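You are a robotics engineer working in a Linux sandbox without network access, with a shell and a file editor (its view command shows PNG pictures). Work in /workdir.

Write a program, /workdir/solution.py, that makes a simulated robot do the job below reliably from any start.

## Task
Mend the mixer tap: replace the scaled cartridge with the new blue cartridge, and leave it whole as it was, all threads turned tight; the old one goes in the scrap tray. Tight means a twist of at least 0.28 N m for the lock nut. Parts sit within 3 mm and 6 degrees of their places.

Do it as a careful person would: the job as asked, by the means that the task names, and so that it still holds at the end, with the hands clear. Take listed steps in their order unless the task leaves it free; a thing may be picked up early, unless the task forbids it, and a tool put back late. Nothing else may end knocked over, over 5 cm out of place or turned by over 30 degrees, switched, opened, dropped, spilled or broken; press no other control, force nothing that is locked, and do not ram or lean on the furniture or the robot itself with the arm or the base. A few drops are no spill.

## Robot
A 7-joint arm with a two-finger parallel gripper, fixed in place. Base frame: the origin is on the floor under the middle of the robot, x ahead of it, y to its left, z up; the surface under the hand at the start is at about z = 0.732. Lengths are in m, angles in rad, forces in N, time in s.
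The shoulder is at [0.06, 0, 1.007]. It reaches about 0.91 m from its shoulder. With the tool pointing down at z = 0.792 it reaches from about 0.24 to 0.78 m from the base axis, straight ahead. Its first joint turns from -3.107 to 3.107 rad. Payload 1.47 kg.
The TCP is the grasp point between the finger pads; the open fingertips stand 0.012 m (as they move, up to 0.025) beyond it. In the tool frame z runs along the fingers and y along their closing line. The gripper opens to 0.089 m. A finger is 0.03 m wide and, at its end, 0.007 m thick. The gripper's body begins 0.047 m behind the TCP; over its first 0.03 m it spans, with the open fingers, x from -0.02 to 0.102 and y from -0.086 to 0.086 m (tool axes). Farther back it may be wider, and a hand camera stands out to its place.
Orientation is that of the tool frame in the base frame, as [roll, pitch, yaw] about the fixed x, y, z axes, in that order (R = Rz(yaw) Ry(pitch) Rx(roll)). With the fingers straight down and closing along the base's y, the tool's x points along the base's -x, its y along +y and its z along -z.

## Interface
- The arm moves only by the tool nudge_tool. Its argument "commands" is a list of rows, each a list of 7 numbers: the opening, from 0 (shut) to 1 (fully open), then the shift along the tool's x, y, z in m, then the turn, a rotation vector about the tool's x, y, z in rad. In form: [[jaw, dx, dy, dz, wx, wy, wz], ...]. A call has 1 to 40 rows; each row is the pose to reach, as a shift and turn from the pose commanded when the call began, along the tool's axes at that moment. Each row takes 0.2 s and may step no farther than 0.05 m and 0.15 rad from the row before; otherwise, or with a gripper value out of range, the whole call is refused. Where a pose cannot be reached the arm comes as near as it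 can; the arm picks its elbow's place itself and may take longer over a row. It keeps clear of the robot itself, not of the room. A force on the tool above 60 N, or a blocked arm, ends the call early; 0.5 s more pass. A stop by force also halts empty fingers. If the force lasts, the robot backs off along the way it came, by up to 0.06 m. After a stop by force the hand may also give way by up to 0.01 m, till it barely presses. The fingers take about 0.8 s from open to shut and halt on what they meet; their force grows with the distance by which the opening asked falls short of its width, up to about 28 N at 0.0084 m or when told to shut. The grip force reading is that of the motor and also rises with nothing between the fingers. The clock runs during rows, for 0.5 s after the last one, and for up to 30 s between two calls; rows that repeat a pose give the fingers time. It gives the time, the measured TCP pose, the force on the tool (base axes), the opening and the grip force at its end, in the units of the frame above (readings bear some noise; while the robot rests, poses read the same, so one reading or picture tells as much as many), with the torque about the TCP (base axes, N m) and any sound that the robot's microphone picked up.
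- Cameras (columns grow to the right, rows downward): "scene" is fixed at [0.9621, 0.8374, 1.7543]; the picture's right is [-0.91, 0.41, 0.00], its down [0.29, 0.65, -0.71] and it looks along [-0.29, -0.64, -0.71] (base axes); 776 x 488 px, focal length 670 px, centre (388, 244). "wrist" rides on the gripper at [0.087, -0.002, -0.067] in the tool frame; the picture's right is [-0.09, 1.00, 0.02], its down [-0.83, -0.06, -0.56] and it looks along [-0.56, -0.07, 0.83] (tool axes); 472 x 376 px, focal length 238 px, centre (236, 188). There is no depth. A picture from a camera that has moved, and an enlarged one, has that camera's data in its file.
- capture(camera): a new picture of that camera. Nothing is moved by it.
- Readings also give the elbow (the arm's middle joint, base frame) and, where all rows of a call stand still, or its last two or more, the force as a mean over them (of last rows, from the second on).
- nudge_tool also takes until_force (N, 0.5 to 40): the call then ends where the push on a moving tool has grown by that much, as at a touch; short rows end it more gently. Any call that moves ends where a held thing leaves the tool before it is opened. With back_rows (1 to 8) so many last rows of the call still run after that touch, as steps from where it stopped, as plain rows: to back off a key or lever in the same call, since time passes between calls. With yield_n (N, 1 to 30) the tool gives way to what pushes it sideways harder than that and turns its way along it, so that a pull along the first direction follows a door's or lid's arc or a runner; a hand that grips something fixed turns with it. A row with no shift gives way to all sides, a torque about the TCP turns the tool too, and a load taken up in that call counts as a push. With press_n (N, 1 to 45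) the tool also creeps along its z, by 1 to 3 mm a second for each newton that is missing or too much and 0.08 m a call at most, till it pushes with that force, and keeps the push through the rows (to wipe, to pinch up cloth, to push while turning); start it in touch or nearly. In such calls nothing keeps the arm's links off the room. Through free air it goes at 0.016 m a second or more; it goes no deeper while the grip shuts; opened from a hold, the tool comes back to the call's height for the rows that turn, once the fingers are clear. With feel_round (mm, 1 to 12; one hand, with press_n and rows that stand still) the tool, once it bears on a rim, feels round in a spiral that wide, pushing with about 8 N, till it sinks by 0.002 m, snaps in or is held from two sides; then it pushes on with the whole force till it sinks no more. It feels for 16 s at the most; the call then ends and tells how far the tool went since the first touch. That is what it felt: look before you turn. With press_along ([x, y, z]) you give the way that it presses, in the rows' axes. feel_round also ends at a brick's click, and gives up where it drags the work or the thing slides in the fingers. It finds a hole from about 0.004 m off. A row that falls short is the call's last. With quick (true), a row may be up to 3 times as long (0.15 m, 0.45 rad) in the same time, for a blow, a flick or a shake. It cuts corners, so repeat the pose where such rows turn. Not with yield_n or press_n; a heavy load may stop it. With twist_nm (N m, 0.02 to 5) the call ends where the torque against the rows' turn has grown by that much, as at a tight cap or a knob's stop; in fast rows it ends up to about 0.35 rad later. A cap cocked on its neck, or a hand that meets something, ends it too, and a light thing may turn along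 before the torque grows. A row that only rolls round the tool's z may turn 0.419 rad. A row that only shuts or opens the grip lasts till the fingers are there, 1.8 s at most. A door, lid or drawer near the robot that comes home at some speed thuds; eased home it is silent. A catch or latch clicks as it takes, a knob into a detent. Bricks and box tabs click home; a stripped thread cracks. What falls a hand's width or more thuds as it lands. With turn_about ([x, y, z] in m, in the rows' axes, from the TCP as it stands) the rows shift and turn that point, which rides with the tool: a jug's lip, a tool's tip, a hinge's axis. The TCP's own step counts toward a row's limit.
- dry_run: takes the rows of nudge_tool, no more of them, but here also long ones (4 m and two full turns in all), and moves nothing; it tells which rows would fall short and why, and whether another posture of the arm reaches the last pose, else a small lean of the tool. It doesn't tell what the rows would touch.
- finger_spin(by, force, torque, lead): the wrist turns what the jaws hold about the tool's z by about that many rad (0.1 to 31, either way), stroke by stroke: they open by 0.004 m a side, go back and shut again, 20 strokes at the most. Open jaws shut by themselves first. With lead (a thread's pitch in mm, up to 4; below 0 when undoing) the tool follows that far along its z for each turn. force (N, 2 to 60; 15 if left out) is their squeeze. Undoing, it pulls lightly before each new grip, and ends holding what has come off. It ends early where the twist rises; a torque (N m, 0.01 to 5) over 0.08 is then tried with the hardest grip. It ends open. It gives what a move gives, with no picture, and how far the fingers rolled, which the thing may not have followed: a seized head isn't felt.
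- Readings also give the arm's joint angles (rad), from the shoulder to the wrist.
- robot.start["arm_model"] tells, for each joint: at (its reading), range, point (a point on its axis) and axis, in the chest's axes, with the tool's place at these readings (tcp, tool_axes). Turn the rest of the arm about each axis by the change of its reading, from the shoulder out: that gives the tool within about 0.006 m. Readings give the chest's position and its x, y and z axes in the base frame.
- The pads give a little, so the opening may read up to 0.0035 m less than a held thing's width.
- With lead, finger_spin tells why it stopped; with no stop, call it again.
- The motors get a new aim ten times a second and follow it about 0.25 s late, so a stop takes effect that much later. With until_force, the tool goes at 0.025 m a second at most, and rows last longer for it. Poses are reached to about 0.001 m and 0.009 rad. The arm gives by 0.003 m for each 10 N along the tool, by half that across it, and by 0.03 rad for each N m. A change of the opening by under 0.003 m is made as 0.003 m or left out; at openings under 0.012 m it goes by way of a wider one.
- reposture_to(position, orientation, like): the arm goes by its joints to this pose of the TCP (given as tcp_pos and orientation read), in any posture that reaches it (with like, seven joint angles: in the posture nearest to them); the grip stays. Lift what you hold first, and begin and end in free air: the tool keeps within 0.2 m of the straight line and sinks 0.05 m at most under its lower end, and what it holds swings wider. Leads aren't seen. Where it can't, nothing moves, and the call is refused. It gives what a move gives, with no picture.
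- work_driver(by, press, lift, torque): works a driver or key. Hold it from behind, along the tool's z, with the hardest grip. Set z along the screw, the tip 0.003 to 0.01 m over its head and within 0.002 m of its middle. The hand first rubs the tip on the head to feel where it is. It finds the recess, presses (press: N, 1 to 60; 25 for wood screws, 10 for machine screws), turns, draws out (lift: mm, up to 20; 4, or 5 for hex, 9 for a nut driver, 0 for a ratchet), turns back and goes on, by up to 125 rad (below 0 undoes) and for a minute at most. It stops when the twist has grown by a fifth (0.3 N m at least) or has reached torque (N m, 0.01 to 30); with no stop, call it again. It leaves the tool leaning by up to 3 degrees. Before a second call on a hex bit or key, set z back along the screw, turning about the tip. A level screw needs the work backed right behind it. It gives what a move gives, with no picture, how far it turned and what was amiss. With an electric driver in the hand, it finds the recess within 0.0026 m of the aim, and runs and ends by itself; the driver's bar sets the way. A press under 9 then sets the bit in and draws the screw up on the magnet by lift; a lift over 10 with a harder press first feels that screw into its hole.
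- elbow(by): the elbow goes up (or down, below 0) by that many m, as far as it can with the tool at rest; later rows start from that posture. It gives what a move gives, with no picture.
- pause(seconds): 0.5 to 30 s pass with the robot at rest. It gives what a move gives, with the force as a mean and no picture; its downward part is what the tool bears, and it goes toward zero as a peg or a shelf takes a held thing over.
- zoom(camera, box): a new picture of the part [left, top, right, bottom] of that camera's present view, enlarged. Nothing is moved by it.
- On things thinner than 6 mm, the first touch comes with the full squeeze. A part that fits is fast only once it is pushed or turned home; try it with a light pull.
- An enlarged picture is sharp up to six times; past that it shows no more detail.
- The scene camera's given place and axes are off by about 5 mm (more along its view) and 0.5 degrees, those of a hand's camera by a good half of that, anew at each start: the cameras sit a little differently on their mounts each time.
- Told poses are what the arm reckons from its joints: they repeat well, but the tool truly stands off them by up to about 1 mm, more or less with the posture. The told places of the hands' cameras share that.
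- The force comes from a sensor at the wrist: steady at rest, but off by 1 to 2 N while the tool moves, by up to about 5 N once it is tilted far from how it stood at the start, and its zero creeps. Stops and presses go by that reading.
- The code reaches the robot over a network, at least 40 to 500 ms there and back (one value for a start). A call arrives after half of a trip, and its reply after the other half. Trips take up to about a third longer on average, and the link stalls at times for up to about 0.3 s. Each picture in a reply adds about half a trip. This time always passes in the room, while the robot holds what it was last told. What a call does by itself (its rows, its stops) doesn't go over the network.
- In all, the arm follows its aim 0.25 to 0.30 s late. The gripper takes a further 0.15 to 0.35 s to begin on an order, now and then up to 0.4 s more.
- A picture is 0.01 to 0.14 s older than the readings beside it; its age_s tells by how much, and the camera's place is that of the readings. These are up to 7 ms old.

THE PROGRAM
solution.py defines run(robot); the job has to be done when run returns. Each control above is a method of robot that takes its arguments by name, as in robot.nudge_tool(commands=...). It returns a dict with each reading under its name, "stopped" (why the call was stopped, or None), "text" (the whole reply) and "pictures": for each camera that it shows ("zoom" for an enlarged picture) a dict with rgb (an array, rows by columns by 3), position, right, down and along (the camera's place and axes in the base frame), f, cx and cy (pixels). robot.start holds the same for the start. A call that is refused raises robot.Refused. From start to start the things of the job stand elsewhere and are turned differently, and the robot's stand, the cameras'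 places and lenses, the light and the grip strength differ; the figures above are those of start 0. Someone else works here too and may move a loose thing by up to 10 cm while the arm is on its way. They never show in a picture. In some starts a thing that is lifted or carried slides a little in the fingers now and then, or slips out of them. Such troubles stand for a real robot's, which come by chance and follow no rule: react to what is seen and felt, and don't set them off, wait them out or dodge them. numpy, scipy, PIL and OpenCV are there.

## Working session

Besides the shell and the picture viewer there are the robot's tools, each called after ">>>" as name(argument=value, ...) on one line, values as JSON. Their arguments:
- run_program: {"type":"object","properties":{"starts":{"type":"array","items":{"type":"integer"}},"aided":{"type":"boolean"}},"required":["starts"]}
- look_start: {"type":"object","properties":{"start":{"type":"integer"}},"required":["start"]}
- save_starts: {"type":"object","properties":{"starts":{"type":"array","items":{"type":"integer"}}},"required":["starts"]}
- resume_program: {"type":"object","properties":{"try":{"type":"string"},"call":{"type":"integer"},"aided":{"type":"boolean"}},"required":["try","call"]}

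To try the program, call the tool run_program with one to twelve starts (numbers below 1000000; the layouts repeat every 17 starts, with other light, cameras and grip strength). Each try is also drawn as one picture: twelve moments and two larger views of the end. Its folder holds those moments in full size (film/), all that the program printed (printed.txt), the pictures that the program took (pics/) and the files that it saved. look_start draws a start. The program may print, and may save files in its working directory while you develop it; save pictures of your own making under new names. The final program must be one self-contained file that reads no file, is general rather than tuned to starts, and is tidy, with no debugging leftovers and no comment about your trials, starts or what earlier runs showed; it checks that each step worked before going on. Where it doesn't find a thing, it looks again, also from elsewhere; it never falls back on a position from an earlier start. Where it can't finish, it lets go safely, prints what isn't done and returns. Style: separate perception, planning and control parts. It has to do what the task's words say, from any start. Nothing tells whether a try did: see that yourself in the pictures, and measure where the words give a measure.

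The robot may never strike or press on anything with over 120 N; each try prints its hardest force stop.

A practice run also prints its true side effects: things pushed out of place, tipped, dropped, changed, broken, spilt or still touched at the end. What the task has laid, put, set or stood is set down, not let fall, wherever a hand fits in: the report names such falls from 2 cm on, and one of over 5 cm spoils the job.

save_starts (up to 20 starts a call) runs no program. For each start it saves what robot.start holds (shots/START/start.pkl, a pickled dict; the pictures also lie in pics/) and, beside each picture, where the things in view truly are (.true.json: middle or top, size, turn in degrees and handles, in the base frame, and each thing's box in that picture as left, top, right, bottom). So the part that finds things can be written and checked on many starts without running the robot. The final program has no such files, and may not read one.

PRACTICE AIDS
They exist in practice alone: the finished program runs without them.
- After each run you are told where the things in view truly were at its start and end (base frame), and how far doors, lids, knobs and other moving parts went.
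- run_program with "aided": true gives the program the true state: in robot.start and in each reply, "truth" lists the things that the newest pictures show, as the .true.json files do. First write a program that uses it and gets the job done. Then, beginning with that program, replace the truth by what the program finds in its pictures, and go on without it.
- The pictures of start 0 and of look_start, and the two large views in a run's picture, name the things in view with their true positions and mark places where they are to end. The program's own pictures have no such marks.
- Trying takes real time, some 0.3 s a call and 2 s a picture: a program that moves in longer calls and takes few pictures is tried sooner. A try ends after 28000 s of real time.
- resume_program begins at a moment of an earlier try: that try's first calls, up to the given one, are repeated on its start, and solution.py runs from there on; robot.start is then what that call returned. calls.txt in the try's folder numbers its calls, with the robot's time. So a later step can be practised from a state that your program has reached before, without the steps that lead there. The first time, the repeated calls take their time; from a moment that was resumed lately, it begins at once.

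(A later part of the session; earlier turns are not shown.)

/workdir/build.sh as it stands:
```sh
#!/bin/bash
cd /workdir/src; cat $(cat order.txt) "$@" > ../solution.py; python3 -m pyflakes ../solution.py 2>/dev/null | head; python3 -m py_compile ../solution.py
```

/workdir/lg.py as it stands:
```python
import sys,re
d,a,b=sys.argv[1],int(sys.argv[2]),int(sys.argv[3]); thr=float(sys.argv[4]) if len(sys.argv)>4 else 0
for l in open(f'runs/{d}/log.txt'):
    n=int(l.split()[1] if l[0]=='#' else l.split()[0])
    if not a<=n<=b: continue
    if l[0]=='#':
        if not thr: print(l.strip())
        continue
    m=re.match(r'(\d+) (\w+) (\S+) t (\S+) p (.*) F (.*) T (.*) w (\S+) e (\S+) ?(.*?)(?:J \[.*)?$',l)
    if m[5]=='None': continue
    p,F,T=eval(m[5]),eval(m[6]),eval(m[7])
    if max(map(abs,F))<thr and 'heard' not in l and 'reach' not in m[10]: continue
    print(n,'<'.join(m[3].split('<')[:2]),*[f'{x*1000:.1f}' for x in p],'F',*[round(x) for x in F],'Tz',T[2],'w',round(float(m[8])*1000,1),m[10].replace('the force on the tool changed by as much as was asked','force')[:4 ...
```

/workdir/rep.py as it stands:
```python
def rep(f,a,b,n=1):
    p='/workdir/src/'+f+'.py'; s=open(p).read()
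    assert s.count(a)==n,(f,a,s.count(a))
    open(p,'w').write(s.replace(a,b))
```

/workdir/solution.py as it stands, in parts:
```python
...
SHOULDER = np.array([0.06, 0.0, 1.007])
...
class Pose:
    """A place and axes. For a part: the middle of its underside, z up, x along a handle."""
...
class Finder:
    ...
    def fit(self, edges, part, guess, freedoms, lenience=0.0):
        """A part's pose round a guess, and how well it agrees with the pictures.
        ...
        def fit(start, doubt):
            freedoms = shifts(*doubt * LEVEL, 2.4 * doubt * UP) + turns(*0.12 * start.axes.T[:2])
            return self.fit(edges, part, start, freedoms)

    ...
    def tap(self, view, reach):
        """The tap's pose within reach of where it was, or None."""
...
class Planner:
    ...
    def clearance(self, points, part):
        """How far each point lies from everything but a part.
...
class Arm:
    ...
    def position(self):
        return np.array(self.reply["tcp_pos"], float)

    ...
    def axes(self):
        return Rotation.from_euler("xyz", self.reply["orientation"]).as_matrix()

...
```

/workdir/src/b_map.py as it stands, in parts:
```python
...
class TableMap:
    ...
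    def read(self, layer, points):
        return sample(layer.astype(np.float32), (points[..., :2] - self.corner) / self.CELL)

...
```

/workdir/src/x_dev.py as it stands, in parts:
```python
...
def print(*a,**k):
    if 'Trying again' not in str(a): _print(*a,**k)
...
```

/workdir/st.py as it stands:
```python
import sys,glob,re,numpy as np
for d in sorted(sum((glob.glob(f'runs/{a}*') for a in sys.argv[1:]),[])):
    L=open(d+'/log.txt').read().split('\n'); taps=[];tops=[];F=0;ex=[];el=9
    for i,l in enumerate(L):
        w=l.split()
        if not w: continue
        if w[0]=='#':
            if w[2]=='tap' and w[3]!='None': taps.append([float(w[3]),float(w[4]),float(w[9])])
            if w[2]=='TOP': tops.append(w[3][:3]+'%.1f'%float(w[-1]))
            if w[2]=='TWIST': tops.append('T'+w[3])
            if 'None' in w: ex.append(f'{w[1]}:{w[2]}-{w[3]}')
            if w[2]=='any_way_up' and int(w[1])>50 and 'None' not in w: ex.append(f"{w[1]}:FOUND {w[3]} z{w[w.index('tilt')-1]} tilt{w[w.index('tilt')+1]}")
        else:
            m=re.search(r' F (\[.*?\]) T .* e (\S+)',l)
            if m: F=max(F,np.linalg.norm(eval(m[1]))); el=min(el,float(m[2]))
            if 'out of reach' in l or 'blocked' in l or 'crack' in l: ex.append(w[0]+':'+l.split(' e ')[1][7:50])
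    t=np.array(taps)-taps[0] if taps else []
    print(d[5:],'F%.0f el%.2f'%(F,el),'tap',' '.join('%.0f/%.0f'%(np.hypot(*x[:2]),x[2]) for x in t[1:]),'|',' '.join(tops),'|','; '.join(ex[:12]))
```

```bash
cd /workdir && python3 lg.py 068_start425 597 715 | grep -v "regrip_nut\|set_open" | cut -c1-130
```

```text
# 597 in_hand nut -0.1 0.1 33.3 tilt 179.8 yaw -154.3 sc 67 TRUE [0.651, 0.09, 0.893] tilt 0
598 feel<enter 649.2 89.8 893.7 F 0 0 0 Tz -0.01 w 40.6 stopped in row 12: force; the commanded 
# 598 CONTACT nut [-0.7894  0.7088  5.4947] 0.3618
599 screw_on_nut<transfer 649.2 89.8 893.6 F -2 0 3 Tz 0.0 w 40.6  
600 screw< 650.3 90.4 893.3 F -1 0 2 Tz 0.03 w 40.6  
601 screw< 651.7 89.6 892.8 F 1 1 3 Tz 0.02 w 40.6  
602 screw< 650.6 88.1 892.5 F 3 2 2 Tz 0.02 w 40.6  
603 screw< 649.6 88.4 892.3 F 0 0 3 Tz 0.02 w 40.6  
611 screw< 649.9 88.4 889.2 F 0 0 0 Tz 0.02 w 40.6  
612 screw< 649.4 88.9 888.9 F 0 0 0 Tz -0.02 w 40.6  
613 screw< 649.8 89.7 888.5 F 1 1 0 Tz -0.02 w 40.6  
614 screw< 650.3 89.3 888.2 F -2 -1 0 Tz 0.03 w 40.6  
622 screw< 649.9 89.4 888.9 F 2 0 0 Tz -0.03 w 40.6  
623 screw< 650.0 89.2 888.4 F 0 0 0 Tz 0.0 w 40.6  
624 screw< 650.1 89.3 888.1 F 0 0 0 Tz -0.01 w 40.6  
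625 screw< 650.0 89.3 887.8 F 0 1 -1 Tz 0.01 w 40.6  
633 screw< 649.7 88.8 889.5 F 1 0 0 Tz -0.02 w 40.6  
634 screw< 650.1 89.4 889.3 F 1 1 0 Tz -0.06 w 40.6 stopped in row 17: the torque grew by th
635 slide<tighten_nut 650.1 89.4 889.3 F -2 0 6 Tz -0.04 w 40.6  
636 slide<tighten_nut 650.1 89.4 889.3 F 0 0 7 Tz 0.04 w 40.6  
637 slide<tighten_nut 650.1 89.4 889.3 F -2 0 10 Tz 0.0 w 40.6  
638 screw<tighten_nut 650.1 89.4 889.3 F 0 0 10 Tz 0.28 w 40.6  
639 screw<tighten_nut 650.0 89.4 889.2 F 0 -1 10 Tz 0.39 w 40.6  
640 screw<tighten_nut 650.4 89.9 889.2 F 0 -1 9 Tz 0.24 w 40.6  
641 screw<tighten_nut 650.2 90.5 889.0 F 0 0 10 Tz 0.35 w 40.6  
642 screw<tighten_nut 650.8 89.9 889.0 F 0 0 9 Tz 0.35 w 40.6  
643 screw<tighten_nut 651.2 90.4 889.0 F 0 0 9 Tz 0.32 w 40.6  
644 screw<tighten_nut 650.7 90.4 889.0 F -1 0 10 Tz 0.35 w 40.6  
645 screw<tighten_nut 650.9 91.1 889.1 F 0 0 9 Tz 0.25 w 40.6  
646 screw<tighten_nut 651.0 90.9 889.1 F 1 0 9 Tz 0.37 w 40.6  
647 screw<tighten_nut 651.1 90.9 889.1 F 0 0 9 Tz 0.4 w 40.6  
648 screw<tighten_nut 650.8 90.9 889.1 F -1 0 10 Tz 0.34 w 40.6  
649 screw<tighten_nut 650.9 90.8 889.1 F 1 0 9 Tz 0.34 w 40.6  
658 slide<tighten_nut 649.9 89.3 887.6 F 0 -2 4 Tz -0.05 w 40.6  
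659 slide<tighten_nut 649.8 89.3 887.6 F -2 -1 9 Tz 0.0 w 40.6  
660 slide<tighten_nut 649.7 89.2 887.5 F -2 -1 13 Tz 0.06 w 40.6  
661 slide<tighten_nut 649.7 89.2 887.5 F 1 -1 13 Tz 0.11 w 40.6  
662 slide<tighten_nut 649.6 89.2 887.5 F 0 0 15 Tz 0.08 w 40.6  
663 screw<tighten_nut 649.6 89.3 887.5 F 0 -1 15 Tz 0.48 w 40.6  
# 663 TWIST 0.49
665 screw_on_nut<transfer 649.2 88.7 907.2 F 0 0 0 Tz -0.02 w 53.1  
666 feel_top<screw_on_nut 649.1 88.7 906.7 F 0 0 0 Tz -0.02 w 53.1  
668 close_in<touch 650.0 89.4 912.4 F 0 0 0 Tz -0.02 w 31.4  
669 close_in<touch 649.8 89.2 907.2 F 0 1 0 Tz 0.0 w 31.4  
670 feel<touch 649.7 88.9 900.0 F 0 0 0 Tz -0.01 w 31.4 stopped in row 6: force; the commanded p
671 touch<feel_top 649.3 88.8 912.1 F 0 0 -1 Tz -0.02 w 31.4  
# 671 TOP nut 0.2924
672 rise<travel 649.1 88.9 949.5 F 0 0 0 Tz -0.01 w 31.4  
673 sweep<travel 660.9 38.7 949.0 F 0 0 0 Tz -0.02 w 31.4  
# 674 tap  651.6 90.2 741.2 tilt 0.0 yaw 83.5 sc 53 43
675 sweep<travel 651.4 89.9 949.4 F 0 0 -1 Tz -0.01 w 31.4  
677 close_in<square_tap 651.3 90.4 870.8 F 1 0 0 Tz -0.02 w 64.0  
678 close_in<square_tap 652.4 89.7 865.6 F 1 0 -1 Tz -0.01 w 64.0  
680 screw<square_tap 652.4 89.4 865.1 F 0 1 0 Tz -0.23 w 51.8  
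682 rise<travel 651.6 90.6 949.6 F 0 0 -1 Tz -0.01 w 63.7  
683 sweep<travel 665.7 40.6 949.4 F 0 0 0 Tz 0.0 w 63.7  
# 684 tap  652.4 89.6 741.2 tilt 0.0 yaw 104.4 sc 55 40
685 sweep<travel 664.8 38.9 949.8 F 0 0 0 Tz -0.01 w 63.7  
# 686 tap  652.4 89.6 741.2 tilt 0.0 yaw 105.0 sc 56 40
687 rise<withdraw 665.2 39.4 1070.2 F 0 0 0 Tz -0.01 w 63.7  
```

```bash
cd /workdir && ./build.sh x_dev.py && python3 -c "print([s for s in range(430,500) if s%17 not in (2,)])"
```

```text
[430, 431, 432, 433, 434, 435, 436, 437, 438, 439, 440, 441, 442, 443, 445, 446, 447, 448, 449, 450, 451, 452, 453, 454, 455, 456, 457, 458, 459, 460, 462, 463, 464, 465, 466, 467, 468, 469, 470, 471, 472, 473, 474, 475, 476, 477, 479, 480, 481, 482, 483, 484, 485, 486, 487, 488, 489, 490, 491, 492, 493, 494, 496, 497, 498, 499]
```

>>> run_program(starts=[430,431,432,433,434,435,436,437,438,439,441,442], aided=true)

```text
start 430: the program ran to its end; ended at 778 s after 529 calls; force stops 0; side effects: none; picture: runs/069_start430/film.png
truly, at the start (base frame, m): blue cartridge middle [0.448, 0.565, 0.786], turned 48.0 degrees; cover dome middle [0.622, 0.349, 0.873], turned -167.0 degrees; tap lever middle [0.614, 0.383, 0.899], turned -167.0 degrees; scrap tray top [0.67, 0.197, 0.748], turned -58.0 degrees; mixer tap leaflet middle [0.403, 0.24, 0.866], turned 122.0 degrees
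truly, at the end (base frame, m): cover dome middle [0.626, 0.351, 0.873], turned -162.0 degrees; tap lever middle [0.618, 0.385, 0.899], turned -167.0 degrees; scaled cartridge middle [0.672, 0.198, 0.79], turned 108.0 degrees; scrap tray top [0.672, 0.198, 0.748], turned -58.0 degrees; mixer tap leaflet middle [0.403, 0.24, 0.866], turned 122.0 degrees; scrap tray middle [0.672, 0.198, 0.755], turned -58.0 degrees; mixer tap middle [0.618, 0.382, 0.803], turned -166.0 degrees; green work board middle [0.618, 0.4, 0.739], turned 123.0 degrees
The tap is mended.

start 431: the program ran to its end; ended at 870 s after 556 calls; force stops 0; side effects: none; picture: runs/069_start431/film.png
truly, at the start (base frame, m): blue cartridge middle [0.235, 0.718, 0.783], turned 178.0 degrees; cover dome middle [0.366, 0.542, 0.865], turned -131.0 degrees; tap lever middle [0.341, 0.564, 0.889], turned -131.0 degrees; scrap tray top [0.515, 0.435, 0.747], turned -110.0 degrees; mixer tap leaflet middle [0.29, 0.307, 0.866], turned 146.0 degrees; scrap tray middle [0.515, 0.435, 0.754], turned -110.0 degrees
truly, at the end (base frame, m): cover dome middle [0.368, 0.545, 0.865], turned -130.0 degrees; tap lever middle [0.343, 0.566, 0.889], turned -130.0 degrees; scaled cartridge middle [0.515, 0.436, 0.787], turned 135.0 degrees; scrap tray top [0.515, 0.435, 0.747], turned -110.0 degrees; mixer tap leaflet middle [0.29, 0.307, 0.866], turned 146.0 degrees; scrap tray middle [0.515, 0.435, 0.754], turned -110.0 degrees; mixer tap middle [0.344, 0.565, 0.799], turned -131.0 degrees; green work board middle [0.381, 0.581, 0.739], turned 146.0 degrees
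463 mishap: the fingers did not get round the dome 
The tap is mended.

start 432: the program ran to its end; ended at 814 s after 509 calls; force stops 0; side effects: none; picture: runs/069_start432/film.png
truly, at the start (base frame, m): blue cartridge middle [0.044, 0.658, 0.79], turned -124.0 degrees; cover dome middle [0.34, 0.57, 0.874], turned -128.0 degrees; tap lever middle [0.314, 0.591, 0.899], turned -128.0 degrees; scrap tray top [0.441, 0.428, 0.752], turned 29.0 degrees; mixer tap leaflet middle [0.164, 0.379, 0.871], turned 146.0 degrees; scrap tray middle [0.441, 0.428, 0.759], turned 29.0 degrees
truly, at the end (base frame, m): cover dome middle [0.341, 0.571, 0.874], turned -128.0 degrees; tap lever middle [0.314, 0.592, 0.899], turned -128.0 degrees; scaled cartridge middle [0.44, 0.428, 0.793], turned 139.0 degrees; scrap tray top [0.441, 0.428, 0.752], turned 29.0 degrees; scrap tray middle [0.441, 0.428, 0.759], turned 29.0 degrees; mixer tap leaflet middle [0.164, 0.379, 0.871], turned 146.0 degrees; mixer tap middle [0.316, 0.59, 0.806], turned -128.0 degrees; green work board middle [0.317, 0.613, 0.744], turned 147.0 degrees
310 mishap: the fingers did not get round the nut 
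The tap is mended.

start 433: the program ran to its end; ended at 869 s after 573 calls; force stops 0; side effects: none; picture: runs/069_start433/film.png
truly, at the start (base frame, m): blue cartridge middle [0.442, 0.524, 0.788], turned 47.0 degrees; cover dome middle [0.521, 0.357, 0.871], turned -134.0 degrees; tap lever middle [0.497, 0.38, 0.896], turned -134.0 degrees; scrap tray top [0.619, 0.142, 0.751], turned -33.0 degrees; mixer tap leaflet middle [0.281, 0.274, 0.869], turned 123.0 degrees; scrap tray middle [0.619, 0.142, 0.758], turned -33.0 degrees; mixer tap middle [0.499, 0.378, 0.804], turned -134.0 degrees
truly, at the end (base frame, m): cover dome middle [0.523, 0.358, 0.871], turned -134.0 degrees; tap lever middle [0.499, 0.381, 0.896], turned -134.0 degrees; scaled cartridge middle [0.619, 0.142, 0.791], turned 105.0 degrees; scrap tray top [0.619, 0.142, 0.751], turned -33.0 degrees; scrap tray middle [0.619, 0.142, 0.758], turned -33.0 degrees; mixer tap middle [0.5, 0.379, 0.804], turned -134.0 degrees; mixer tap leaflet middle [0.281, 0.274, 0.869], turned 123.0 degrees; green work board middle [0.542, 0.382, 0.742], turned 123.0 degrees
The tap is mended.

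start 434: the program ran to its end; ended at 1087 s after 699 calls; force stops 0; side effects: none; picture: runs/069_start434/film.png
truly, at the start (base frame, m): blue cartridge middle [0.237, 0.704, 0.782], turned 172.0 degrees; cover dome middle [0.424, 0.499, 0.864], turned -148.0 degrees; tap lever middle [0.406, 0.527, 0.889], turned -148.0 degrees; scrap tray top [0.527, 0.37, 0.746], turned 100.0 degrees; mixer tap leaflet middle [0.243, 0.327, 0.865], turned 139.0 degrees
truly, at the end (base frame, m): cover dome middle [0.434, 0.5, 0.864], turned -150.0 degrees; tap lever middle [0.414, 0.527, 0.889], turned -143.0 degrees; scaled cartridge middle [0.528, 0.371, 0.786], turned 5.0 degrees; scrap tray top [0.527, 0.37, 0.746], turned 101.0 degrees; scrap tray middle [0.527, 0.37, 0.752], turned 101.0 degrees; mixer tap leaflet middle [0.243, 0.327, 0.865], turned 139.0 degrees; mixer tap middle [0.416, 0.525, 0.798], turned -143.0 degrees; green work board middle [0.41, 0.547, 0.737], turned 137.0 degrees
246 mishap: a part slipped out of the fingers old cartridge
397 mishap: a part slipped out of the fingers new cartridge
The tap is mended.

start 435: the program ran to its end; ended at 926 s after 524 calls; force stops 0; side effects: none; picture: runs/069_start435/film.png
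truly, at the start (base frame, m): blue cartridge middle [0.342, 0.667, 0.778], turned 169.0 degrees; cover dome middle [0.456, 0.48, 0.863], turned -153.0 degrees; tap lever middle [0.44, 0.511, 0.888], turned -153.0 degrees; scrap tray top [0.542, 0.291, 0.741], turned -32.0 degrees; mixer tap leaflet middle [0.229, 0.354, 0.86], turned 124.0 degrees; mixer tap middle [0.441, 0.508, 0.795], turned -153.0 degrees; scrap tray middle [0.542, 0.291, 0.748], turned -32.0 degrees
truly, at the end (base frame, m): cover dome middle [0.458, 0.483, 0.863], turned -153.0 degrees; tap lever middle [0.442, 0.514, 0.888], turned -152.0 degrees; scaled cartridge middle [0.541, 0.292, 0.782], turned 121.0 degrees; scrap tray top [0.542, 0.292, 0.741], turned -32.0 degrees; scrap tray middle [0.542, 0.292, 0.748], turned -32.0 degrees; mixer tap leaflet middle [0.229, 0.354, 0.86], turned 124.0 degrees; mixer tap middle [0.443, 0.511, 0.795], turned -152.0 degrees; green work board middle [0.457, 0.51, 0.732], turned 126.0 degrees
The tap is mended.

start 436: the program ran to its end; ended at 879 s after 551 calls; force stops 0; side effects: none; picture: runs/069_start436/film.png
truly, at the start (base frame, m): blue cartridge middle [0.655, 0.139, 0.778], turned 59.0 degrees; cover dome middle [0.609, -0.033, 0.86], turned -174.0 degrees; tap lever middle [0.606, -0.001, 0.884], turned -174.0 degrees; scrap tray top [0.593, -0.213, 0.743], turned -27.0 degrees; mixer tap leaflet middle [0.379, -0.069, 0.861], turned 86.0 degrees; scrap tray middle [0.593, -0.213, 0.75], turned -27.0 degrees
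truly, at the end (base frame, m): cover dome middle [0.613, -0.036, 0.86], turned -173.0 degrees; tap lever middle [0.61, -0.003, 0.884], turned -174.0 degrees; scaled cartridge middle [0.594, -0.213, 0.782], turned 68.0 degrees; scrap tray top [0.593, -0.213, 0.743], turned -27.0 degrees; mixer tap leaflet middle [0.379, -0.069, 0.861], turned 86.0 degrees; scrap tray middle [0.593, -0.213, 0.75], turned -27.0 degrees; mixer tap middle [0.61, -0.006, 0.794], turned -174.0 degrees; green work board middle [0.647, -0.018, 0.734], turned 89.0 degrees
The tap is mended.

start 437: the program ran to its end; ended at 817 s after 562 calls; force stops 0; side effects: none; picture: runs/069_start437/film.png
truly, at the start (base frame, m): blue cartridge middle [0.046, 0.688, 0.791], turned 46.0 degrees; cover dome middle [0.274, 0.573, 0.878], turned -121.0 degrees; tap lever middle [0.244, 0.591, 0.904], turned -121.0 degrees; scrap tray top [0.459, 0.425, 0.753], turned 70.0 degrees; mixer tap leaflet middle [0.13, 0.394, 0.872], turned 145.0 degrees; mixer tap middle [0.246, 0.59, 0.808], turned -121.0 degrees
truly, at the end (base frame, m): cover dome middle [0.274, 0.573, 0.878], turned -125.0 degrees; tap lever middle [0.244, 0.592, 0.904], turned -122.0 degrees; scaled cartridge middle [0.457, 0.426, 0.795], turned 133.0 degrees; scrap tray top [0.459, 0.425, 0.753], turned 70.0 degrees; scrap tray middle [0.459, 0.425, 0.76], turned 70.0 degrees; mixer tap leaflet middle [0.13, 0.394, 0.872], turned 145.0 degrees; mixer tap middle [0.246, 0.59, 0.808], turned -121.0 degrees; green work board middle [0.288, 0.604, 0.744], turned 147.0 degrees; face cloth middle [0.665, 0.189, 0.757], its own corners [[0.636, 0.14, 0.742], [0.562, 0.216, 0.758], [0.575, 0.273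, 0.768], [0.733, 0.078, 0.742]], 29% lying open
272 mishap: a part slipped out of the fingers new cartridge
The tap is mended.

start 438: the program ran to its end; ended at 846 s after 502 calls; force stops 0; side effects: none; picture: runs/069_start438/film.png
truly, at the start (base frame, m): blue cartridge middle [0.145, 0.644, 0.771], turned -44.0 degrees; cover dome middle [0.44, 0.545, 0.857], turned -137.0 degrees; tap lever middle [0.417, 0.57, 0.883], turned -137.0 degrees; scrap tray top [0.576, 0.423, 0.733], turned -99.0 degrees; mixer tap leaflet middle [0.328, 0.328, 0.853], turned 145.0 degrees; mixer tap middle [0.418, 0.568, 0.788], turned -137.0 degrees
truly, at the end (base frame, m): cover dome middle [0.443, 0.548, 0.857], turned -135.0 degrees; tap lever middle [0.42, 0.573, 0.883], turned -137.0 degrees; scaled cartridge middle [0.575, 0.423, 0.775], turned 129.0 degrees; scrap tray top [0.576, 0.423, 0.733], turned -99.0 degrees; mixer tap leaflet middle [0.328, 0.328, 0.853], turned 145.0 degrees; scrap tray middle [0.576, 0.423, 0.74], turned -99.0 degrees; mixer tap middle [0.421, 0.571, 0.788], turned -136.0 degrees; green work board middle [0.435, 0.598, 0.725], turned 145.0 degrees
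The tap is mended.

start 439: the program ran to its end; ended at 913 s after 547 calls; force stops 0; side effects: none; picture: runs/069_start439/film.png
truly, at the start (base frame, m): blue cartridge middle [0.223, 0.634, 0.779], turned -7.0 degrees; cover dome middle [0.431, 0.461, 0.868], turned -121.0 degrees; tap lever middle [0.4, 0.479, 0.895], turned -121.0 degrees; scrap tray top [0.539, 0.305, 0.74], turned -34.0 degrees; face cloth middle [0.752, 0.046, 0.744], its own corners [[0.717, 0.001, 0.729], [0.654, 0.087, 0.744], [0.673, 0.141, 0.755], [0.805, -0.072, 0.729]], 29% lying open; scrap tray middle [0.539, 0.305, 0.747], turned -34.0 degrees; mixer tap leaflet middle [0.245, 0.308, 0.859], turned 136.0 degrees
truly, at the end (base frame, m): cover dome middle [0.432, 0.462, 0.868], turned -120.0 degrees; tap lever middle [0.401, 0.48, 0.895], turned -121.0 degrees; scaled cartridge middle [0.537, 0.306, 0.783], turned 131.0 degrees; scrap tray top [0.539, 0.306, 0.74], turned -34.0 degrees; scrap tray middle [0.539, 0.306, 0.747], turned -34.0 degrees; mixer tap leaflet middle [0.245, 0.308, 0.859], turned 136.0 degrees; mixer tap middle [0.403, 0.478, 0.797], turned -120.0 degrees; green work board middle [0.433, 0.507, 0.731], turned 139.0 degrees
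The tap is mended.

start 441: the program ran to its end; ended at 861 s after 548 calls; force stops 0; side effects: none; picture: runs/069_start441/film.png
truly, at the start (base frame, m): blue cartridge middle [0.366, 0.657, 0.776], turned -77.0 degrees; cover dome middle [0.469, 0.497, 0.854], turned -139.0 degrees; tap lever middle [0.448, 0.521, 0.877], turned -139.0 degrees; scrap tray top [0.581, 0.294, 0.741], turned 27.0 degrees; mixer tap leaflet middle [0.313, 0.331, 0.86], turned 132.0 degrees; mixer tap middle [0.45, 0.519, 0.791], turned -139.0 degrees
truly, at the end (base frame, m): cover dome middle [0.473, 0.501, 0.854], turned -137.0 degrees; tap lever middle [0.452, 0.525, 0.877], turned -138.0 degrees; scaled cartridge middle [0.58, 0.294, 0.779], turned 120.0 degrees; scrap tray top [0.58, 0.294, 0.741], turned 27.0 degrees; mixer tap leaflet middle [0.313, 0.331, 0.86], turned 132.0 degrees; scrap tray middle [0.58, 0.294, 0.748], turned 27.0 degrees; mixer tap middle [0.453, 0.523, 0.791], turned -138.0 degrees; green work board middle [0.495, 0.528, 0.732], turned 129.0 degrees
The tap is mended.

start 442: the program ran to its end; ended at 706 s after 492 calls; force stops 0; side effects: none; picture: runs/069_start442/film.png
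truly, at the start (base frame, m): blue cartridge middle [0.641, 0.292, 0.785], turned -80.0 degrees; cover dome middle [0.646, 0.092, 0.873], turned -165.0 degrees; tap lever middle [0.637, 0.126, 0.899], turned -165.0 degrees; scrap tray top [0.588, -0.082, 0.746], turned 64.0 degrees; mixer tap leaflet middle [0.376, 0.152, 0.865], turned 91.0 degrees; mixer tap middle [0.638, 0.124, 0.802], turned -165.0 degrees; scrap tray middle [0.588, -0.082, 0.752], turned 64.0 degrees; green work board middle [0.647, 0.132, 0.737], turned 89.0 degrees
truly, at the end (base frame, m): cover dome middle [0.646, 0.092, 0.873], turned -165.0 degrees; tap lever middle [0.637, 0.126, 0.899], turned -165.0 degrees; scaled cartridge middle [0.588, -0.082, 0.788], turned 81.0 degrees; scrap tray top [0.588, -0.082, 0.746], turned 64.0 degrees; scrap tray middle [0.588, -0.082, 0.752], turned 64.0 degrees; mixer tap leaflet middle [0.376, 0.152, 0.865], turned 91.0 degrees; mixer tap middle [0.637, 0.123, 0.802], turned -165.0 degrees; green work board middle [0.647, 0.132, 0.737], turned 89.0 degrees
The tap is mended.
```

```bash
cd /workdir && python3 st.py 069; for d in runs/069*; do echo $d $(grep "screw<tighten" $d/log.txt | sed 's/.* T \[[^,]*,[^,]*, \([^]]*\)\].*/\1/') "| stops" $(grep -c "torque grew" $d/log.txt); done
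```

```text
069_start430 F34 el1.13 tap 0/-0 0/-0 0/0 1/0 2/0 3/-0 4/0 4/0 4/0 4/0 4/0 | new1.0 new0.1 T0.48 nut0.7 dom-0.3 lev0.9 lev-0.3 | 12:ut of reach, approached as far as the arm c
069_start431 F36 el1.14 tap 0/0 0/-0 0/0 0/0 1/0 3/1 3/1 2/1 3/0 3/0 3/0 | new9.3 new9.4 new9.4 new0.3 T0.49 nut0.7 dom-0.4 lev0.2 | 11:out of reach, approached as far as the arm ; 165:out of reach, approached as far as the arm ; 365:stopped in row 1: the arm was blocked; the 
069_start432 F35 el1.13 tap 0/-0 1/-0 1/0 1/0 1/0 0/0 1/0 0/0 1/-0 1/-0 1/0 | new5.8 new0.4 T0.51 nut0.8 dom1.1 dom0.0 lev0.1 | 11:ut of reach, approached as far as the arm c; 176:ut of reach, approached as far as the arm c; 449:heard: snap | stopped in row 1: the arm was
069_start433 F55 el1.13 tap 0/0 0/-0 1/0 1/-0 1/-1 1/0 2/-0 2/-0 2/0 2/0 2/0 | new5.9 new5.8 new5.7 new-0.0 T0.51 nut0.4 dom0.8 dom-0.1 lev1.3 lev-0.1 | 12:ut of reach, approached as far as the arm c
069_start434 F31 el1.10 tap 0/-0 1/0 1/-0 1/-0 9/4 11/4 11/4 11/4 13/4 11/4 12/4 | new3.6 new-0.1 T0.6 nut0.8 dom-0.0 lev1.1 lev0.2 | 11:out of reach, approached as far as the arm ; 256:FOUND old z784.3 tilt118.4; 275:out of reach, approached as far as the arm ; 287:out of reach, approached as far as the arm ; 318:out of reach, approached as far as the arm ; 333:ut of reach, approached as far as the arm c; 337:out of reach, approached as far as the arm ; 349:out of reach, approached as far as the arm ; 407:FOUND new z758.5 tilt88.7; 411:t of reach, approached as far as the arm ca; 424:in_hand-new; 427:out of reach, approached as far as the arm 
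069_start435 F35 el1.12 tap 0/0 1/0 1/0 1/0 4/1 4/1 4/1 4/1 4/1 4/1 4/1 | new7.4 new-0.0 T0.5 nut0.6 dom-0.5 lev1.1 lev-0.1 | 11:out of reach, approached as far as the arm ; 180:t of reach, approached as far as the arm ca
069_start436 F33 el1.13 tap 0/0 0/-0 1/0 1/-0 4/1 4/1 4/0 4/1 5/1 5/1 5/0 | new6.6 new0.0 T0.51 nut0.3 dom-0.2 lev1.2 lev0.1 | 11:out of reach, approached as far as the arm 
069_start437 F32 el1.12 tap 0/-0 0/0 1/0 1/0 1/-0 0/-0 0/-0 1/0 0/-0 0/-0 0/0 | new-0.2 new-0.1 T0.49 nut0.4 dom1.0 dom-0.3 lev1.3 lev0.1 | 11:ut of reach, approached as far as the arm c; 282:FOUND new z750.3 tilt0.3
069_start438 F36 el1.13 tap 0/0 0/0 0/0 0/0 3/1 4/2 4/1 4/1 4/1 4/-0 4/2 | new3.2 new2.8 new3.0 new0.2 T0.57 nut0.6 dom-0.3 lev0.0 | 12:ut of reach, approached as far as the arm c; 330:stopped in row 1: the arm was blocked; the 
069_start439 F53 el1.11 tap 1/-0 1/0 0/-0 1/0 2/1 1/0 2/0 2/0 2/0 2/0 2/0 | new6.1 new0.2 T0.56 nut0.7 dom-0.4 lev1.1 lev0.2 | 11:ut of reach, approached as far as the arm c; 12:ut of reach, approached as far as the arm c; 79:out of reach, approached as far as the arm ; 178:ut of reach, approached as far as the arm c
069_start441 F27 el1.12 tap 0/-0 0/0 0/0 0/-0 6/2 7/2 7/1 6/2 7/1 6/1 6/1 | new4.8 new0.1 T0.4 nut0.7 dom1.2 dom-0.0 lev0.0 | 11:out of reach, approached as far as the arm 
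069_start442 F21 el1.13 tap 0/0 0/0 0/0 1/0 1/0 1/-0 1/0 1/0 1/0 1/0 1/-0 | new-0.3 new-0.2 T0.59 nut0.6 dom-0.4 lev-0.3 | 13:out of reach, approached as far as the arm ; 14:out of reach, approached as far as the arm ; 45:out of reach, approached as far as the arm 
runs/069_start430 0.21 0.34 0.38 0.47 0.43 0.48 | stops 1
runs/069_start431 0.33 0.35 0.46 0.51 | stops 1
runs/069_start432 0.3 0.42 0.5 | stops 1
runs/069_start433 0.18 0.32 0.42 0.51 | stops 1
runs/069_start434 0.34 0.46 0.32 0.63 | stops 1
runs/069_start435 0.26 0.23 0.16 0.18 0.11 0.06 0.0 0.29 0.39 0.5 | stops 1
runs/069_start436 0.31 0.39 0.41 0.51 | stops 1
runs/069_start437 0.25 0.36 0.42 0.48 | stops 1
runs/069_start438 0.21 0.36 0.4 0.57 | stops 1
runs/069_start439 0.25 0.39 0.5 0.59 | stops 1
runs/069_start441 0.27 0.35 0.44 0.49 0.48 0.41 | stops 1
runs/069_start442 0.34 0.45 0.59 | stops 1
```

```bash
cd /workdir && ./build.sh z_run.py && wc solution.py && awk 'length>110{print FILENAME": "FNR": "length}' src/[a-e]_*.py; cat src/b_dots.py src/b_map.py src/z_run.py; python3 - <<'E'
import ast,re
s=open('/workdir/solution.py').read(); t=ast.parse(s)
names=set()
for n in ast.walk(t):
    if isinstance(n,(ast.FunctionDef,ast.ClassDef)): names.add(n.name)
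for n in t.body:
    if isinstance(n,ast.Assign):
        for x in ast.walk(n.targets[0]):
            if isinstance(x,ast.Name): names.add(x.id)
print('unused',[n for n in names if len(re.findall(r'\b'+n+r'\b',s))<2])
E
```

```text
 2116 11354 99250 solution.py
src/b_find.py: 137: 116
src/c_plan.py: 172: 111
src/c_plan.py: 195: 113
src/c_plan.py: 230: 121


# ----------------------------------------------------------------------------
# Perception
# ----------------------------------------------------------------------------

UPTURNED = 1.1      # the tilt from which on the lever's dots need not show


class View:
    """A picture with its camera; a hand picture also keeps the tool's pose."""

    def __init__(self, picture, tool=None):
        self.rgb = np.asarray(picture["rgb"])
        self.f = float(picture["f"])
        self.centre = np.array([picture["cx"], picture["cy"]], float) - 0.5
        self.told_position = np.array(picture["position"], float)
        axes = np.array([picture[k] for k in ("right", "down", "along")], float).T
        self.told_axes = Rotation.from_matrix(axes).as_matrix()
        self.tool = tool
        self.position, self.axes = self.told_position, self.told_axes

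    def correct(self, mount_error):
        """Apply a shift and a turn (tool axes) of the hand camera on its bracket."""
        if self.tool is not None:
            axes = self.tool[1]
            self.position = self.told_position + axes @ mount_error[:3]
            self.axes = turn(axes @ mount_error[3:]) @ self.told_axes
        return self

    def depth(self, points):
        return (points - self.position) @ self.axes[:, 2]

    def project(self, points):
        local = (points - self.position) @ self.axes
        return self.centre + self.f * local[..., :2] / np.maximum(local[..., 2:], 1e-3)

    def on_level(self, pixels, z):
        """The points at height z that these pixels show."""
        flat = (np.asarray(pixels, float) - self.centre) / self.f
        rays = np.concatenate([flat, np.ones_like(flat[..., :1])], -1) @ self.axes.T
        return self.position + rays * (z - self.position[2]) / np.minimum(rays[..., 2:], -1e-3)

    def holds(self, pixels, margin=1):
        rows, cols = self.rgb.shape[:2]
        u, v = pixels[..., 0], pixels[..., 1]
        return (u >= margin) & (v >= margin) & (u < cols - 1 - margin) & (v < rows - 1 - margin)


def sample(image, pixels):
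    """Bilinear samples of an image at an array of (column, row) places."""
    grid = np.asarray(pixels, np.float32).reshape(-1, 2)
    width = 1024
    padded = np.zeros((-(-len(grid) // width) * width, 2), np.float32)
    padded[:len(grid)] = grid
    values = cv2.remap(image, padded.reshape(-1, width, 2), None, cv2.INTER_LINEAR,
                       borderMode=cv2.BORDER_REPLICATE)
    values = values.reshape((-1,) + image.shape[2:])[:len(grid)]
    return values.reshape(np.shape(pixels)[:-1] + image.shape[2:])


def blur(image, sigma):
    return cv2.GaussianBlur(np.asarray(image, np.float32), (0, 0), sigma)


def log_chroma(rgb):
    level = np.log(np.asarray(rgb, np.float32) + 8)
    return np.stack([level[..., 1] - level[..., 0], level[..., 1] - level[..., 2]], -1)


def find_board(view):
    """The rough pose of the board: the patch of its size that is greener than its border."""
    steps = np.arange(-1.1, 1.1, 0.01)
    distance = np.hypot(steps[None, :], steps[:, None])
    smooth = blur(view.rgb, 1.5)
    best_score, best = 0.08, None

    def total(image, size):
        return cv2.boxFilter(image, -1, size, normalize=False, borderType=cv2.BORDER_CONSTANT)

    for angle in np.radians(np.arange(0, 180, 7.5)):
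        points = (at_height(SHOULDER, ROUGH_TABLE_Z) + steps[None, :, None] * heading(angle)
                  + steps[:, None, None] * heading(angle + math.pi / 2))
        pixels = view.project(points)
        rgb = sample(smooth, pixels)
        lit = (view.holds(pixels) & (rgb.max(-1) > 70)).astype(np.float32)
        green = np.clip(log_chroma(rgb)[..., 0], -0.3, 0.25) * lit
        inside, inside_count = total(green, (53, 27)), total(lit, (53, 27))
        border = total(green, (69, 41)) - total(green, (59, 31))
        border_count = total(lit, (69, 41)) - total(lit, (59, 31))
        score = ((inside / (inside_count + 1) - border / (border_count + 1))
                 * np.minimum(inside_count / 1000, 1) * np.minimum(border_count / 500, 1))
        score[(distance < 0.35) | (distance > 0.9)] = 0
        peak = np.unravel_index(np.argmax(score), score.shape)
        if score[peak] > best_score:
            best_score, best = score[peak], Pose.upright(points[peak], angle)
    return best


def colour_spots(tint, size):
    """Small spots (pixel radius: size) that stand out of a tint image on all sides."""
    smooth = blur(tint, 0.3 * size + 0.3)
    ring = np.zeros((2 * round(2.0 * size) + 3,) * 2, np.uint8)
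    cv2.circle(ring, (len(ring) // 2,) * 2, round(2.0 * size) + 1, 1)
    standout = smooth - cv2.dilate(smooth, ring)
    peaks = (standout >= ndimage.maximum_filter(standout, 2 * round(size) + 1)) & (standout > 8)
    rows, cols = np.nonzero(peaks)
    spots, fine, half = [], blur(tint, 0.7), len(ring) // 2
    for k in np.argsort(-standout[rows, cols])[:12]:
        v, u = rows[k], cols[k]
        if not (half <= v < len(tint) - half and half <= u < tint.shape[1] - half):
            continue
        patch = fine[v - half:v + half + 1, u - half:u + half + 1]
        ground = np.median(patch[ring > 0])
        cover = np.clip(((patch - ground) / (smooth[v, u] - ground) - 0.3) / 0.3, 0, 1)
        labels = ndimage.label(cover > 0)[0]
        cover = cover * (labels == labels[half, half])
        if 0.5 * size ** 2 < cover.sum() < 9 * size ** 2:
            dv, du = ndimage.center_of_mass(cover)
            spots.append((np.array([u + du - half, v + dv - half]), standout[v, u]))
    return spots


def find_dots(view, near, reach, scale=None):
    """Pixels of the red and the blue dot on the lever's hub, sought near a point."""
    rgb = view.rgb.astype(np.float32)
    size = max(1.5, DOT_RADIUS * (scale or 0.95) * view.f / max(view.depth(near), 0.03))
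    reds = colour_spots(rgb[..., 0] - (rgb[..., 1] + rgb[..., 2]) / 2, size)
    blues = colour_spots(rgb[..., 2] - (rgb[..., 0] + rgb[..., 1]) / 2, size)
    best_score, best = 0, None
    for red, red_strength in reds:
        for blue, blue_strength in blues:
            ends = view.on_level([red, blue], near[2])
            gap = np.linalg.norm(ends[0] - ends[1]) / (DOT_GAP * (scale or 0.95))
            score = red_strength * blue_strength
            if (abs(gap - 1) < 0.25 and np.linalg.norm(ends.mean(0) - near) < reach
                    and score > best_score):
                best_score, best = score, np.array([red, blue])
    return best



def lever_dots(hub, yaw, gap):
    across = heading(yaw - math.pi / 2) * gap / 2
    return np.array([hub + across, hub - across])


def calibrate(sightings, guess, hub_z=None):
    """Fit hub (3), handle yaw, dot gap and the hand camera's mount error (6) to the dots seen."""
    def residuals(x):
        terms = [x[5:8] / 0.004, x[8:] / 0.006, [] if hub_z is None else [(x[2] - hub_z) / 5e-5]]
        for view, pixels in sightings:
            miss = view.correct(x[5:]).project(lever_dots(x[:3], x[3], x[4])) - pixels
            terms.append(miss.ravel() * view.depth(x[:3]) / view.f / 2e-4)
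        return np.concatenate(terms)

    return optimize.least_squares(residuals, guess, x_scale=0.001, loss="soft_l1").x


def red_mask(rgb):
    red, green, blue = np.moveaxis(np.asarray(rgb, np.float32), -1, 0)
    return (red > 1.6 * green + 10) & (green - blue < 0.33 * (red - blue))


def blue_mask(rgb):
    red, green, blue = np.moveaxis(np.asarray(rgb, np.float32), -1, 0)
    return (blue > 1.7 * red + 12) & (blue > 1.15 * green + 5)


def brass_mask(rgb):
    red, _, blue = np.moveaxis(np.asarray(rgb, np.float32), -1, 0)
    return red > 1.4 * blue + 8


def coloured_things(view, mask, z, least_area):
    """Middles, at height z, of the patches of a mask; the largest comes first."""
    labels, count = ndimage.label(ndimage.binary_opening(mask))
    found = []
    for index in range(1, count + 1):
        rows, cols = np.nonzero(labels == index)
        if len(rows) < 12:
            continue
        outline = view.on_level(cv2.convexHull(np.c_[cols, rows].astype(np.float32))[:, 0], z)
        moments = cv2.moments((1000 * outline[:, :2]).astype(np.float32))
        if least_area < moments["m00"] * 1e-6 < 12 * least_area:
            middle = np.array([moments["m10"], moments["m01"]]) / moments["m00"] / 1000
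            found.append((moments["m00"], at_height(middle, z)))
    return [middle for _, middle in sorted(found, key=lambda item: -item[0])]


def ground_masks(view, board):
    """Which pixels have the colour of the board, and which that of the table round it."""
    rgb = blur(view.rgb, 1.0)
    chroma, brightness = log_chroma(rgb), rgb.mean(-1)
    pixels = np.moveaxis(np.indices(brightness.shape)[::-1], 0, -1)
    local = np.abs(board.inverse().apply(view.on_level(pixels, board.position[2])))
    beyond = np.maximum(local[..., 0] - 0.28, local[..., 1] - 0.14)
    warmth = chroma[..., 1] - chroma[..., 0]
    on_board = (beyond < -0.03) & (brightness > 60) & (chroma[..., 0] > 0)
    on_table = (beyond > 0.03) & (beyond < 0.2) & (brightness > 60) & (warmth > 0.25)
    masks = []
    for region, spread in ((on_board, (0.14, 0.13)), (on_table, (0.17, 0.24))):
        if region.sum() < 200:
            masks.append(np.zeros(brightness.shape, bool))
            continue
        typical = np.median(chroma[region], 0)
        masks.append((np.linalg.norm((chroma - typical) / spread, axis=-1) < 1)
                     & (brightness > 0.45 * np.median(brightness[region])))
    green, wood = masks
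    greenness = np.median(chroma[green][:, 0]) if green.any() else 0
    warmness = np.median(warmth[wood]) if wood.any() else 0
    return green & (chroma[..., 0] > 0.4 * greenness), wood & (warmth > 0.55 * warmness)


class TableMap:
    """A grid that tells where bare board and bare table were seen."""
    CELL, HALF = 0.004, 150

    def __init__(self, views, board):
        self.board_z = board.position[2]
        self.corner = board.position[:2] - self.CELL * self.HALF
        steps = self.CELL * np.arange(2 * self.HALF + 1)
        self.cells = self.corner + np.stack(np.meshgrid(steps, steps), -1)
        layers = np.zeros((2,) + self.cells.shape[:2], bool)
        for view in views:
            for layer, mask, drop in zip(layers, ground_masks(view, board), (0, BOARD_THICKNESS)):
                level = np.full(layer.shape + (1,), self.board_z - drop)
                pixels = view.project(np.concatenate([self.cells, level], -1))
                layer |= view.holds(pixels) & (sample(mask.astype(np.float32), pixels) > 0.5)
        self.board = largest_patch(ndimage.binary_opening(layers[0], iterations=2))
        self.table = ndimage.binary_opening(layers[1] & ~self.board, iterations=2)
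        self.bare = largest_patch(ndimage.binary_closing(self.board | self.table, iterations=2))
        self.on_board = np.zeros(self.board.shape, np.uint8)
        if self.board.any():
            box = cv2.boxPoints(cv2.minAreaRect(np.argwhere(self.board)[:, ::-1].copy()))
            cv2.fillConvexPoly(self.on_board, np.int32(np.round(box)), 1)

    def read(self, layer, points):
        return sample(layer.astype(np.float32), (points[..., :2] - self.corner) / self.CELL)

    def support(self, point):
        """The height of the ground at a point."""
        return self.board_z - BOARD_THICKNESS * float(self.read(self.on_board, point) < 0.5)

    def distance_from(self, mask):
        """Signed distance from the cells of a mask."""
        return self.CELL * (ndimage.distance_transform_edt(~mask)
                            - ndimage.distance_transform_edt(mask))

    def near_line(self, start, end, reach):
        along = end[:2] - start[:2]
        share = np.clip((self.cells - start[:2]) @ along / (along @ along + 1e-12), 0, 1)
        return np.linalg.norm(self.cells - start[:2] - share[..., None] * along, axis=-1) < reach


def largest_patch(mask):
    labels, count = ndimage.label(mask)
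    return labels == 1 + np.argmax(np.bincount(labels.ravel())[1:]) if count else mask



def run(robot):
    Job(robot).run()
unused ['__mul__']
```

View /workdir/runs/069_start434/film.png

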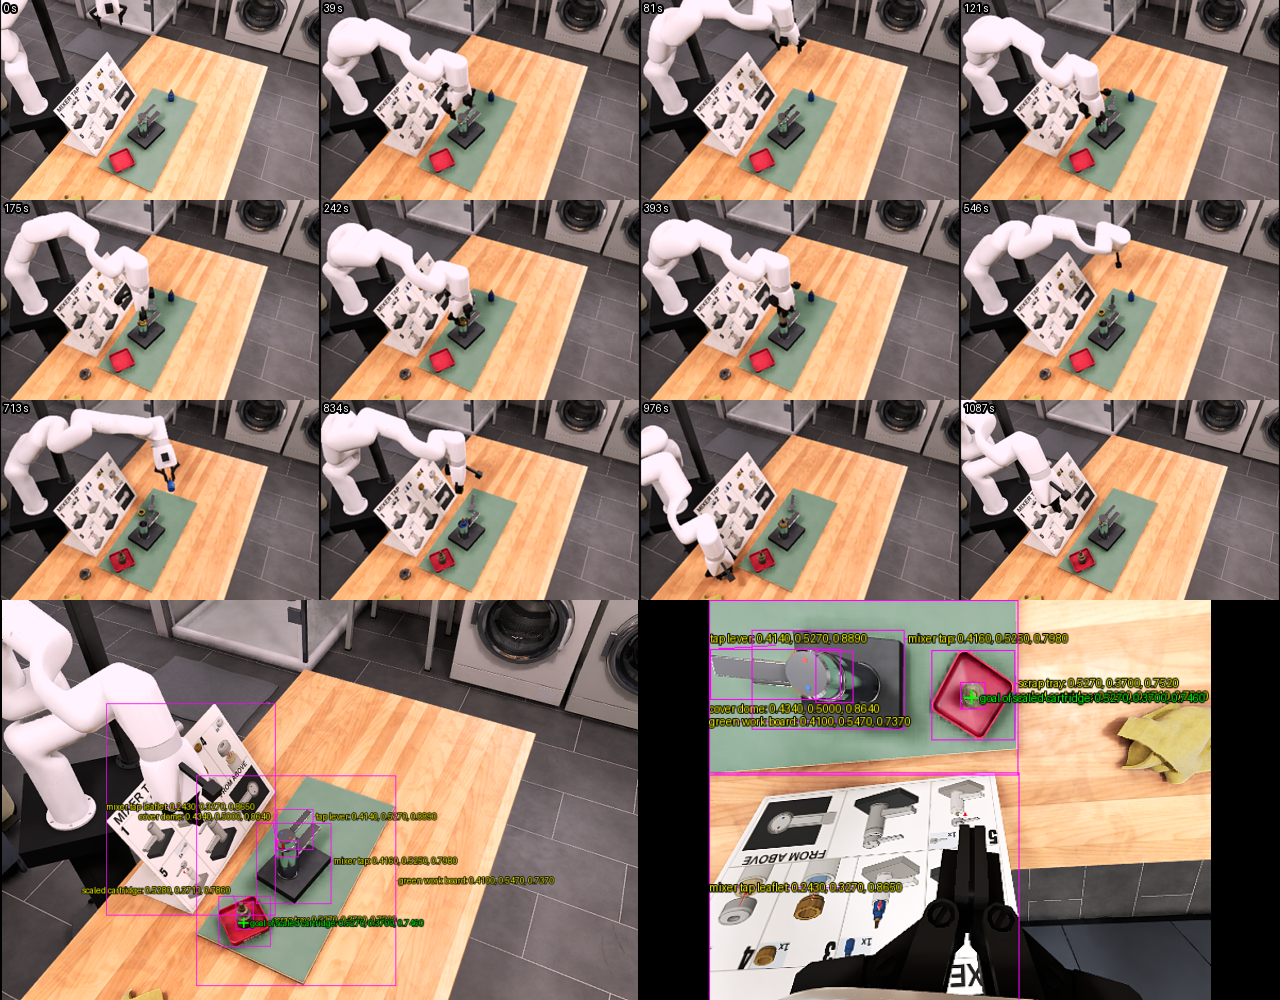

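```bash
cd /workdir && python3 - <<'E'
from rep import rep
rep('e_job','and lift the open hand clear','and lift the hand clear')
rep('b_find','''        fits = [(pose, score)] + [fit(Pose(middle - axes[:, 2] * part.height / 2, axes), 0.002) for axes in ways_up]
''','''        starts = [Pose(middle - axes[:, 2] * part.height / 2, axes) for axes in ways_up]
        fits = [(pose, score)] + [fit(start, 0.002) for start in starts]
''')
rep('c_plan','''        distance, out = (np.linalg.norm(cells - point[:2], axis=1) for point in (bench.tap.position, SHOULDER))
''','''        distance = np.linalg.norm(cells - bench.tap.position[:2], axis=1)
        out = np.linalg.norm(cells - SHOULDER[:2], axis=1)
''')
rep('c_plan','''            from_edge = side * ground.read(self.from_board, places + foot @ swing)
            room = np.minimum(self.clearance(places + outside @ swing, part).min(1), 3 * from_edge.min(1) - 0.02)
''','''            from_edge = (side * ground.read(self.from_board, places + foot @ swing)).min(1)
            room = np.minimum(self.clearance(places + outside @ swing, part).min(1), 3 * from_edge - 0.02)
''')
rep('c_plan','''        tips[2] = max(tips[2], floor + 0.003 + 0.014 * abs(axes[2, 0]) + (part.grip_width / 2 + 0.016) * abs(axes[2, 1]))
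''','''        corner_sag = 0.014 * abs(axes[2, 0]) + (part.grip_width / 2 + 0.016) * abs(axes[2, 1])
        tips[2] = max(tips[2], floor + 0.003 + corner_sag)
''')
E
./build.sh z_run.py; awk 'BEGIN{b=0} /^$/{b++; if(b>2) print "blank",NR; next} {b=0}' solution.py; for r in 423 424 429; do cat runs/067_start$r/printed.txt; echo; done
```

```text
blank 370
blank 489
blank 1383
304 mishap: the fingers did not get round the old cartridge 
316 mishap: the fingers did not get round the old cartridge 
329 mishap: the old cartridge lay where the fingers could not take it 
362 mishap: the fingers did not get round the old cartridge 
374 mishap: the fingers did not get round the old cartridge 
387 mishap: the old cartridge lay where the fingers could not take it 
405 mishap: the fingers did not get round the old cartridge 
417 mishap: the fingers did not get round the old cartridge 
Stopped: the old cartridge lay where the fingers could not take it. Not done: put the old cartridge in the tray; insert the new cartridge; screw the lock nut tight; push on the dome; push on the lever.

83 mishap: the fingers did not get round the lever 
98 mishap: the lever was not gripped 
119 mishap: the lever lay where the fingers could not take it 
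139 mishap: the lever was not gripped 
159 mishap: the lever was not gripped 
178 mishap: the lever lay where the fingers could not take it 
198 mishap: the fingers did not get round the lever 
212 mishap: the lever was not gripped 
Stopped: the lever lay where the fingers could not take it. Not done: take off the lever; take off the dome; unscrew the lock nut; put the old cartridge in the tray; insert the new cartridge; screw the lock nut tight; push on the dome; push on the lever.

471 mishap: the lever is not where it was 
522 mishap: the lever lay where the fingers could not take it 
567 mishap: the lever was not gripped 
593 mishap: the lever was not gripped 
624 mishap: the lever lay where the fingers could not take it 
653 mishap: the lever lay where the fingers could not take it 
674 mishap: the lever lay where the fingers could not take it 
697 mishap: the lever lay where the fingers could not take it 
Stopped: the lever lay where the fingers could not take it. Not done: push on the lever.
```

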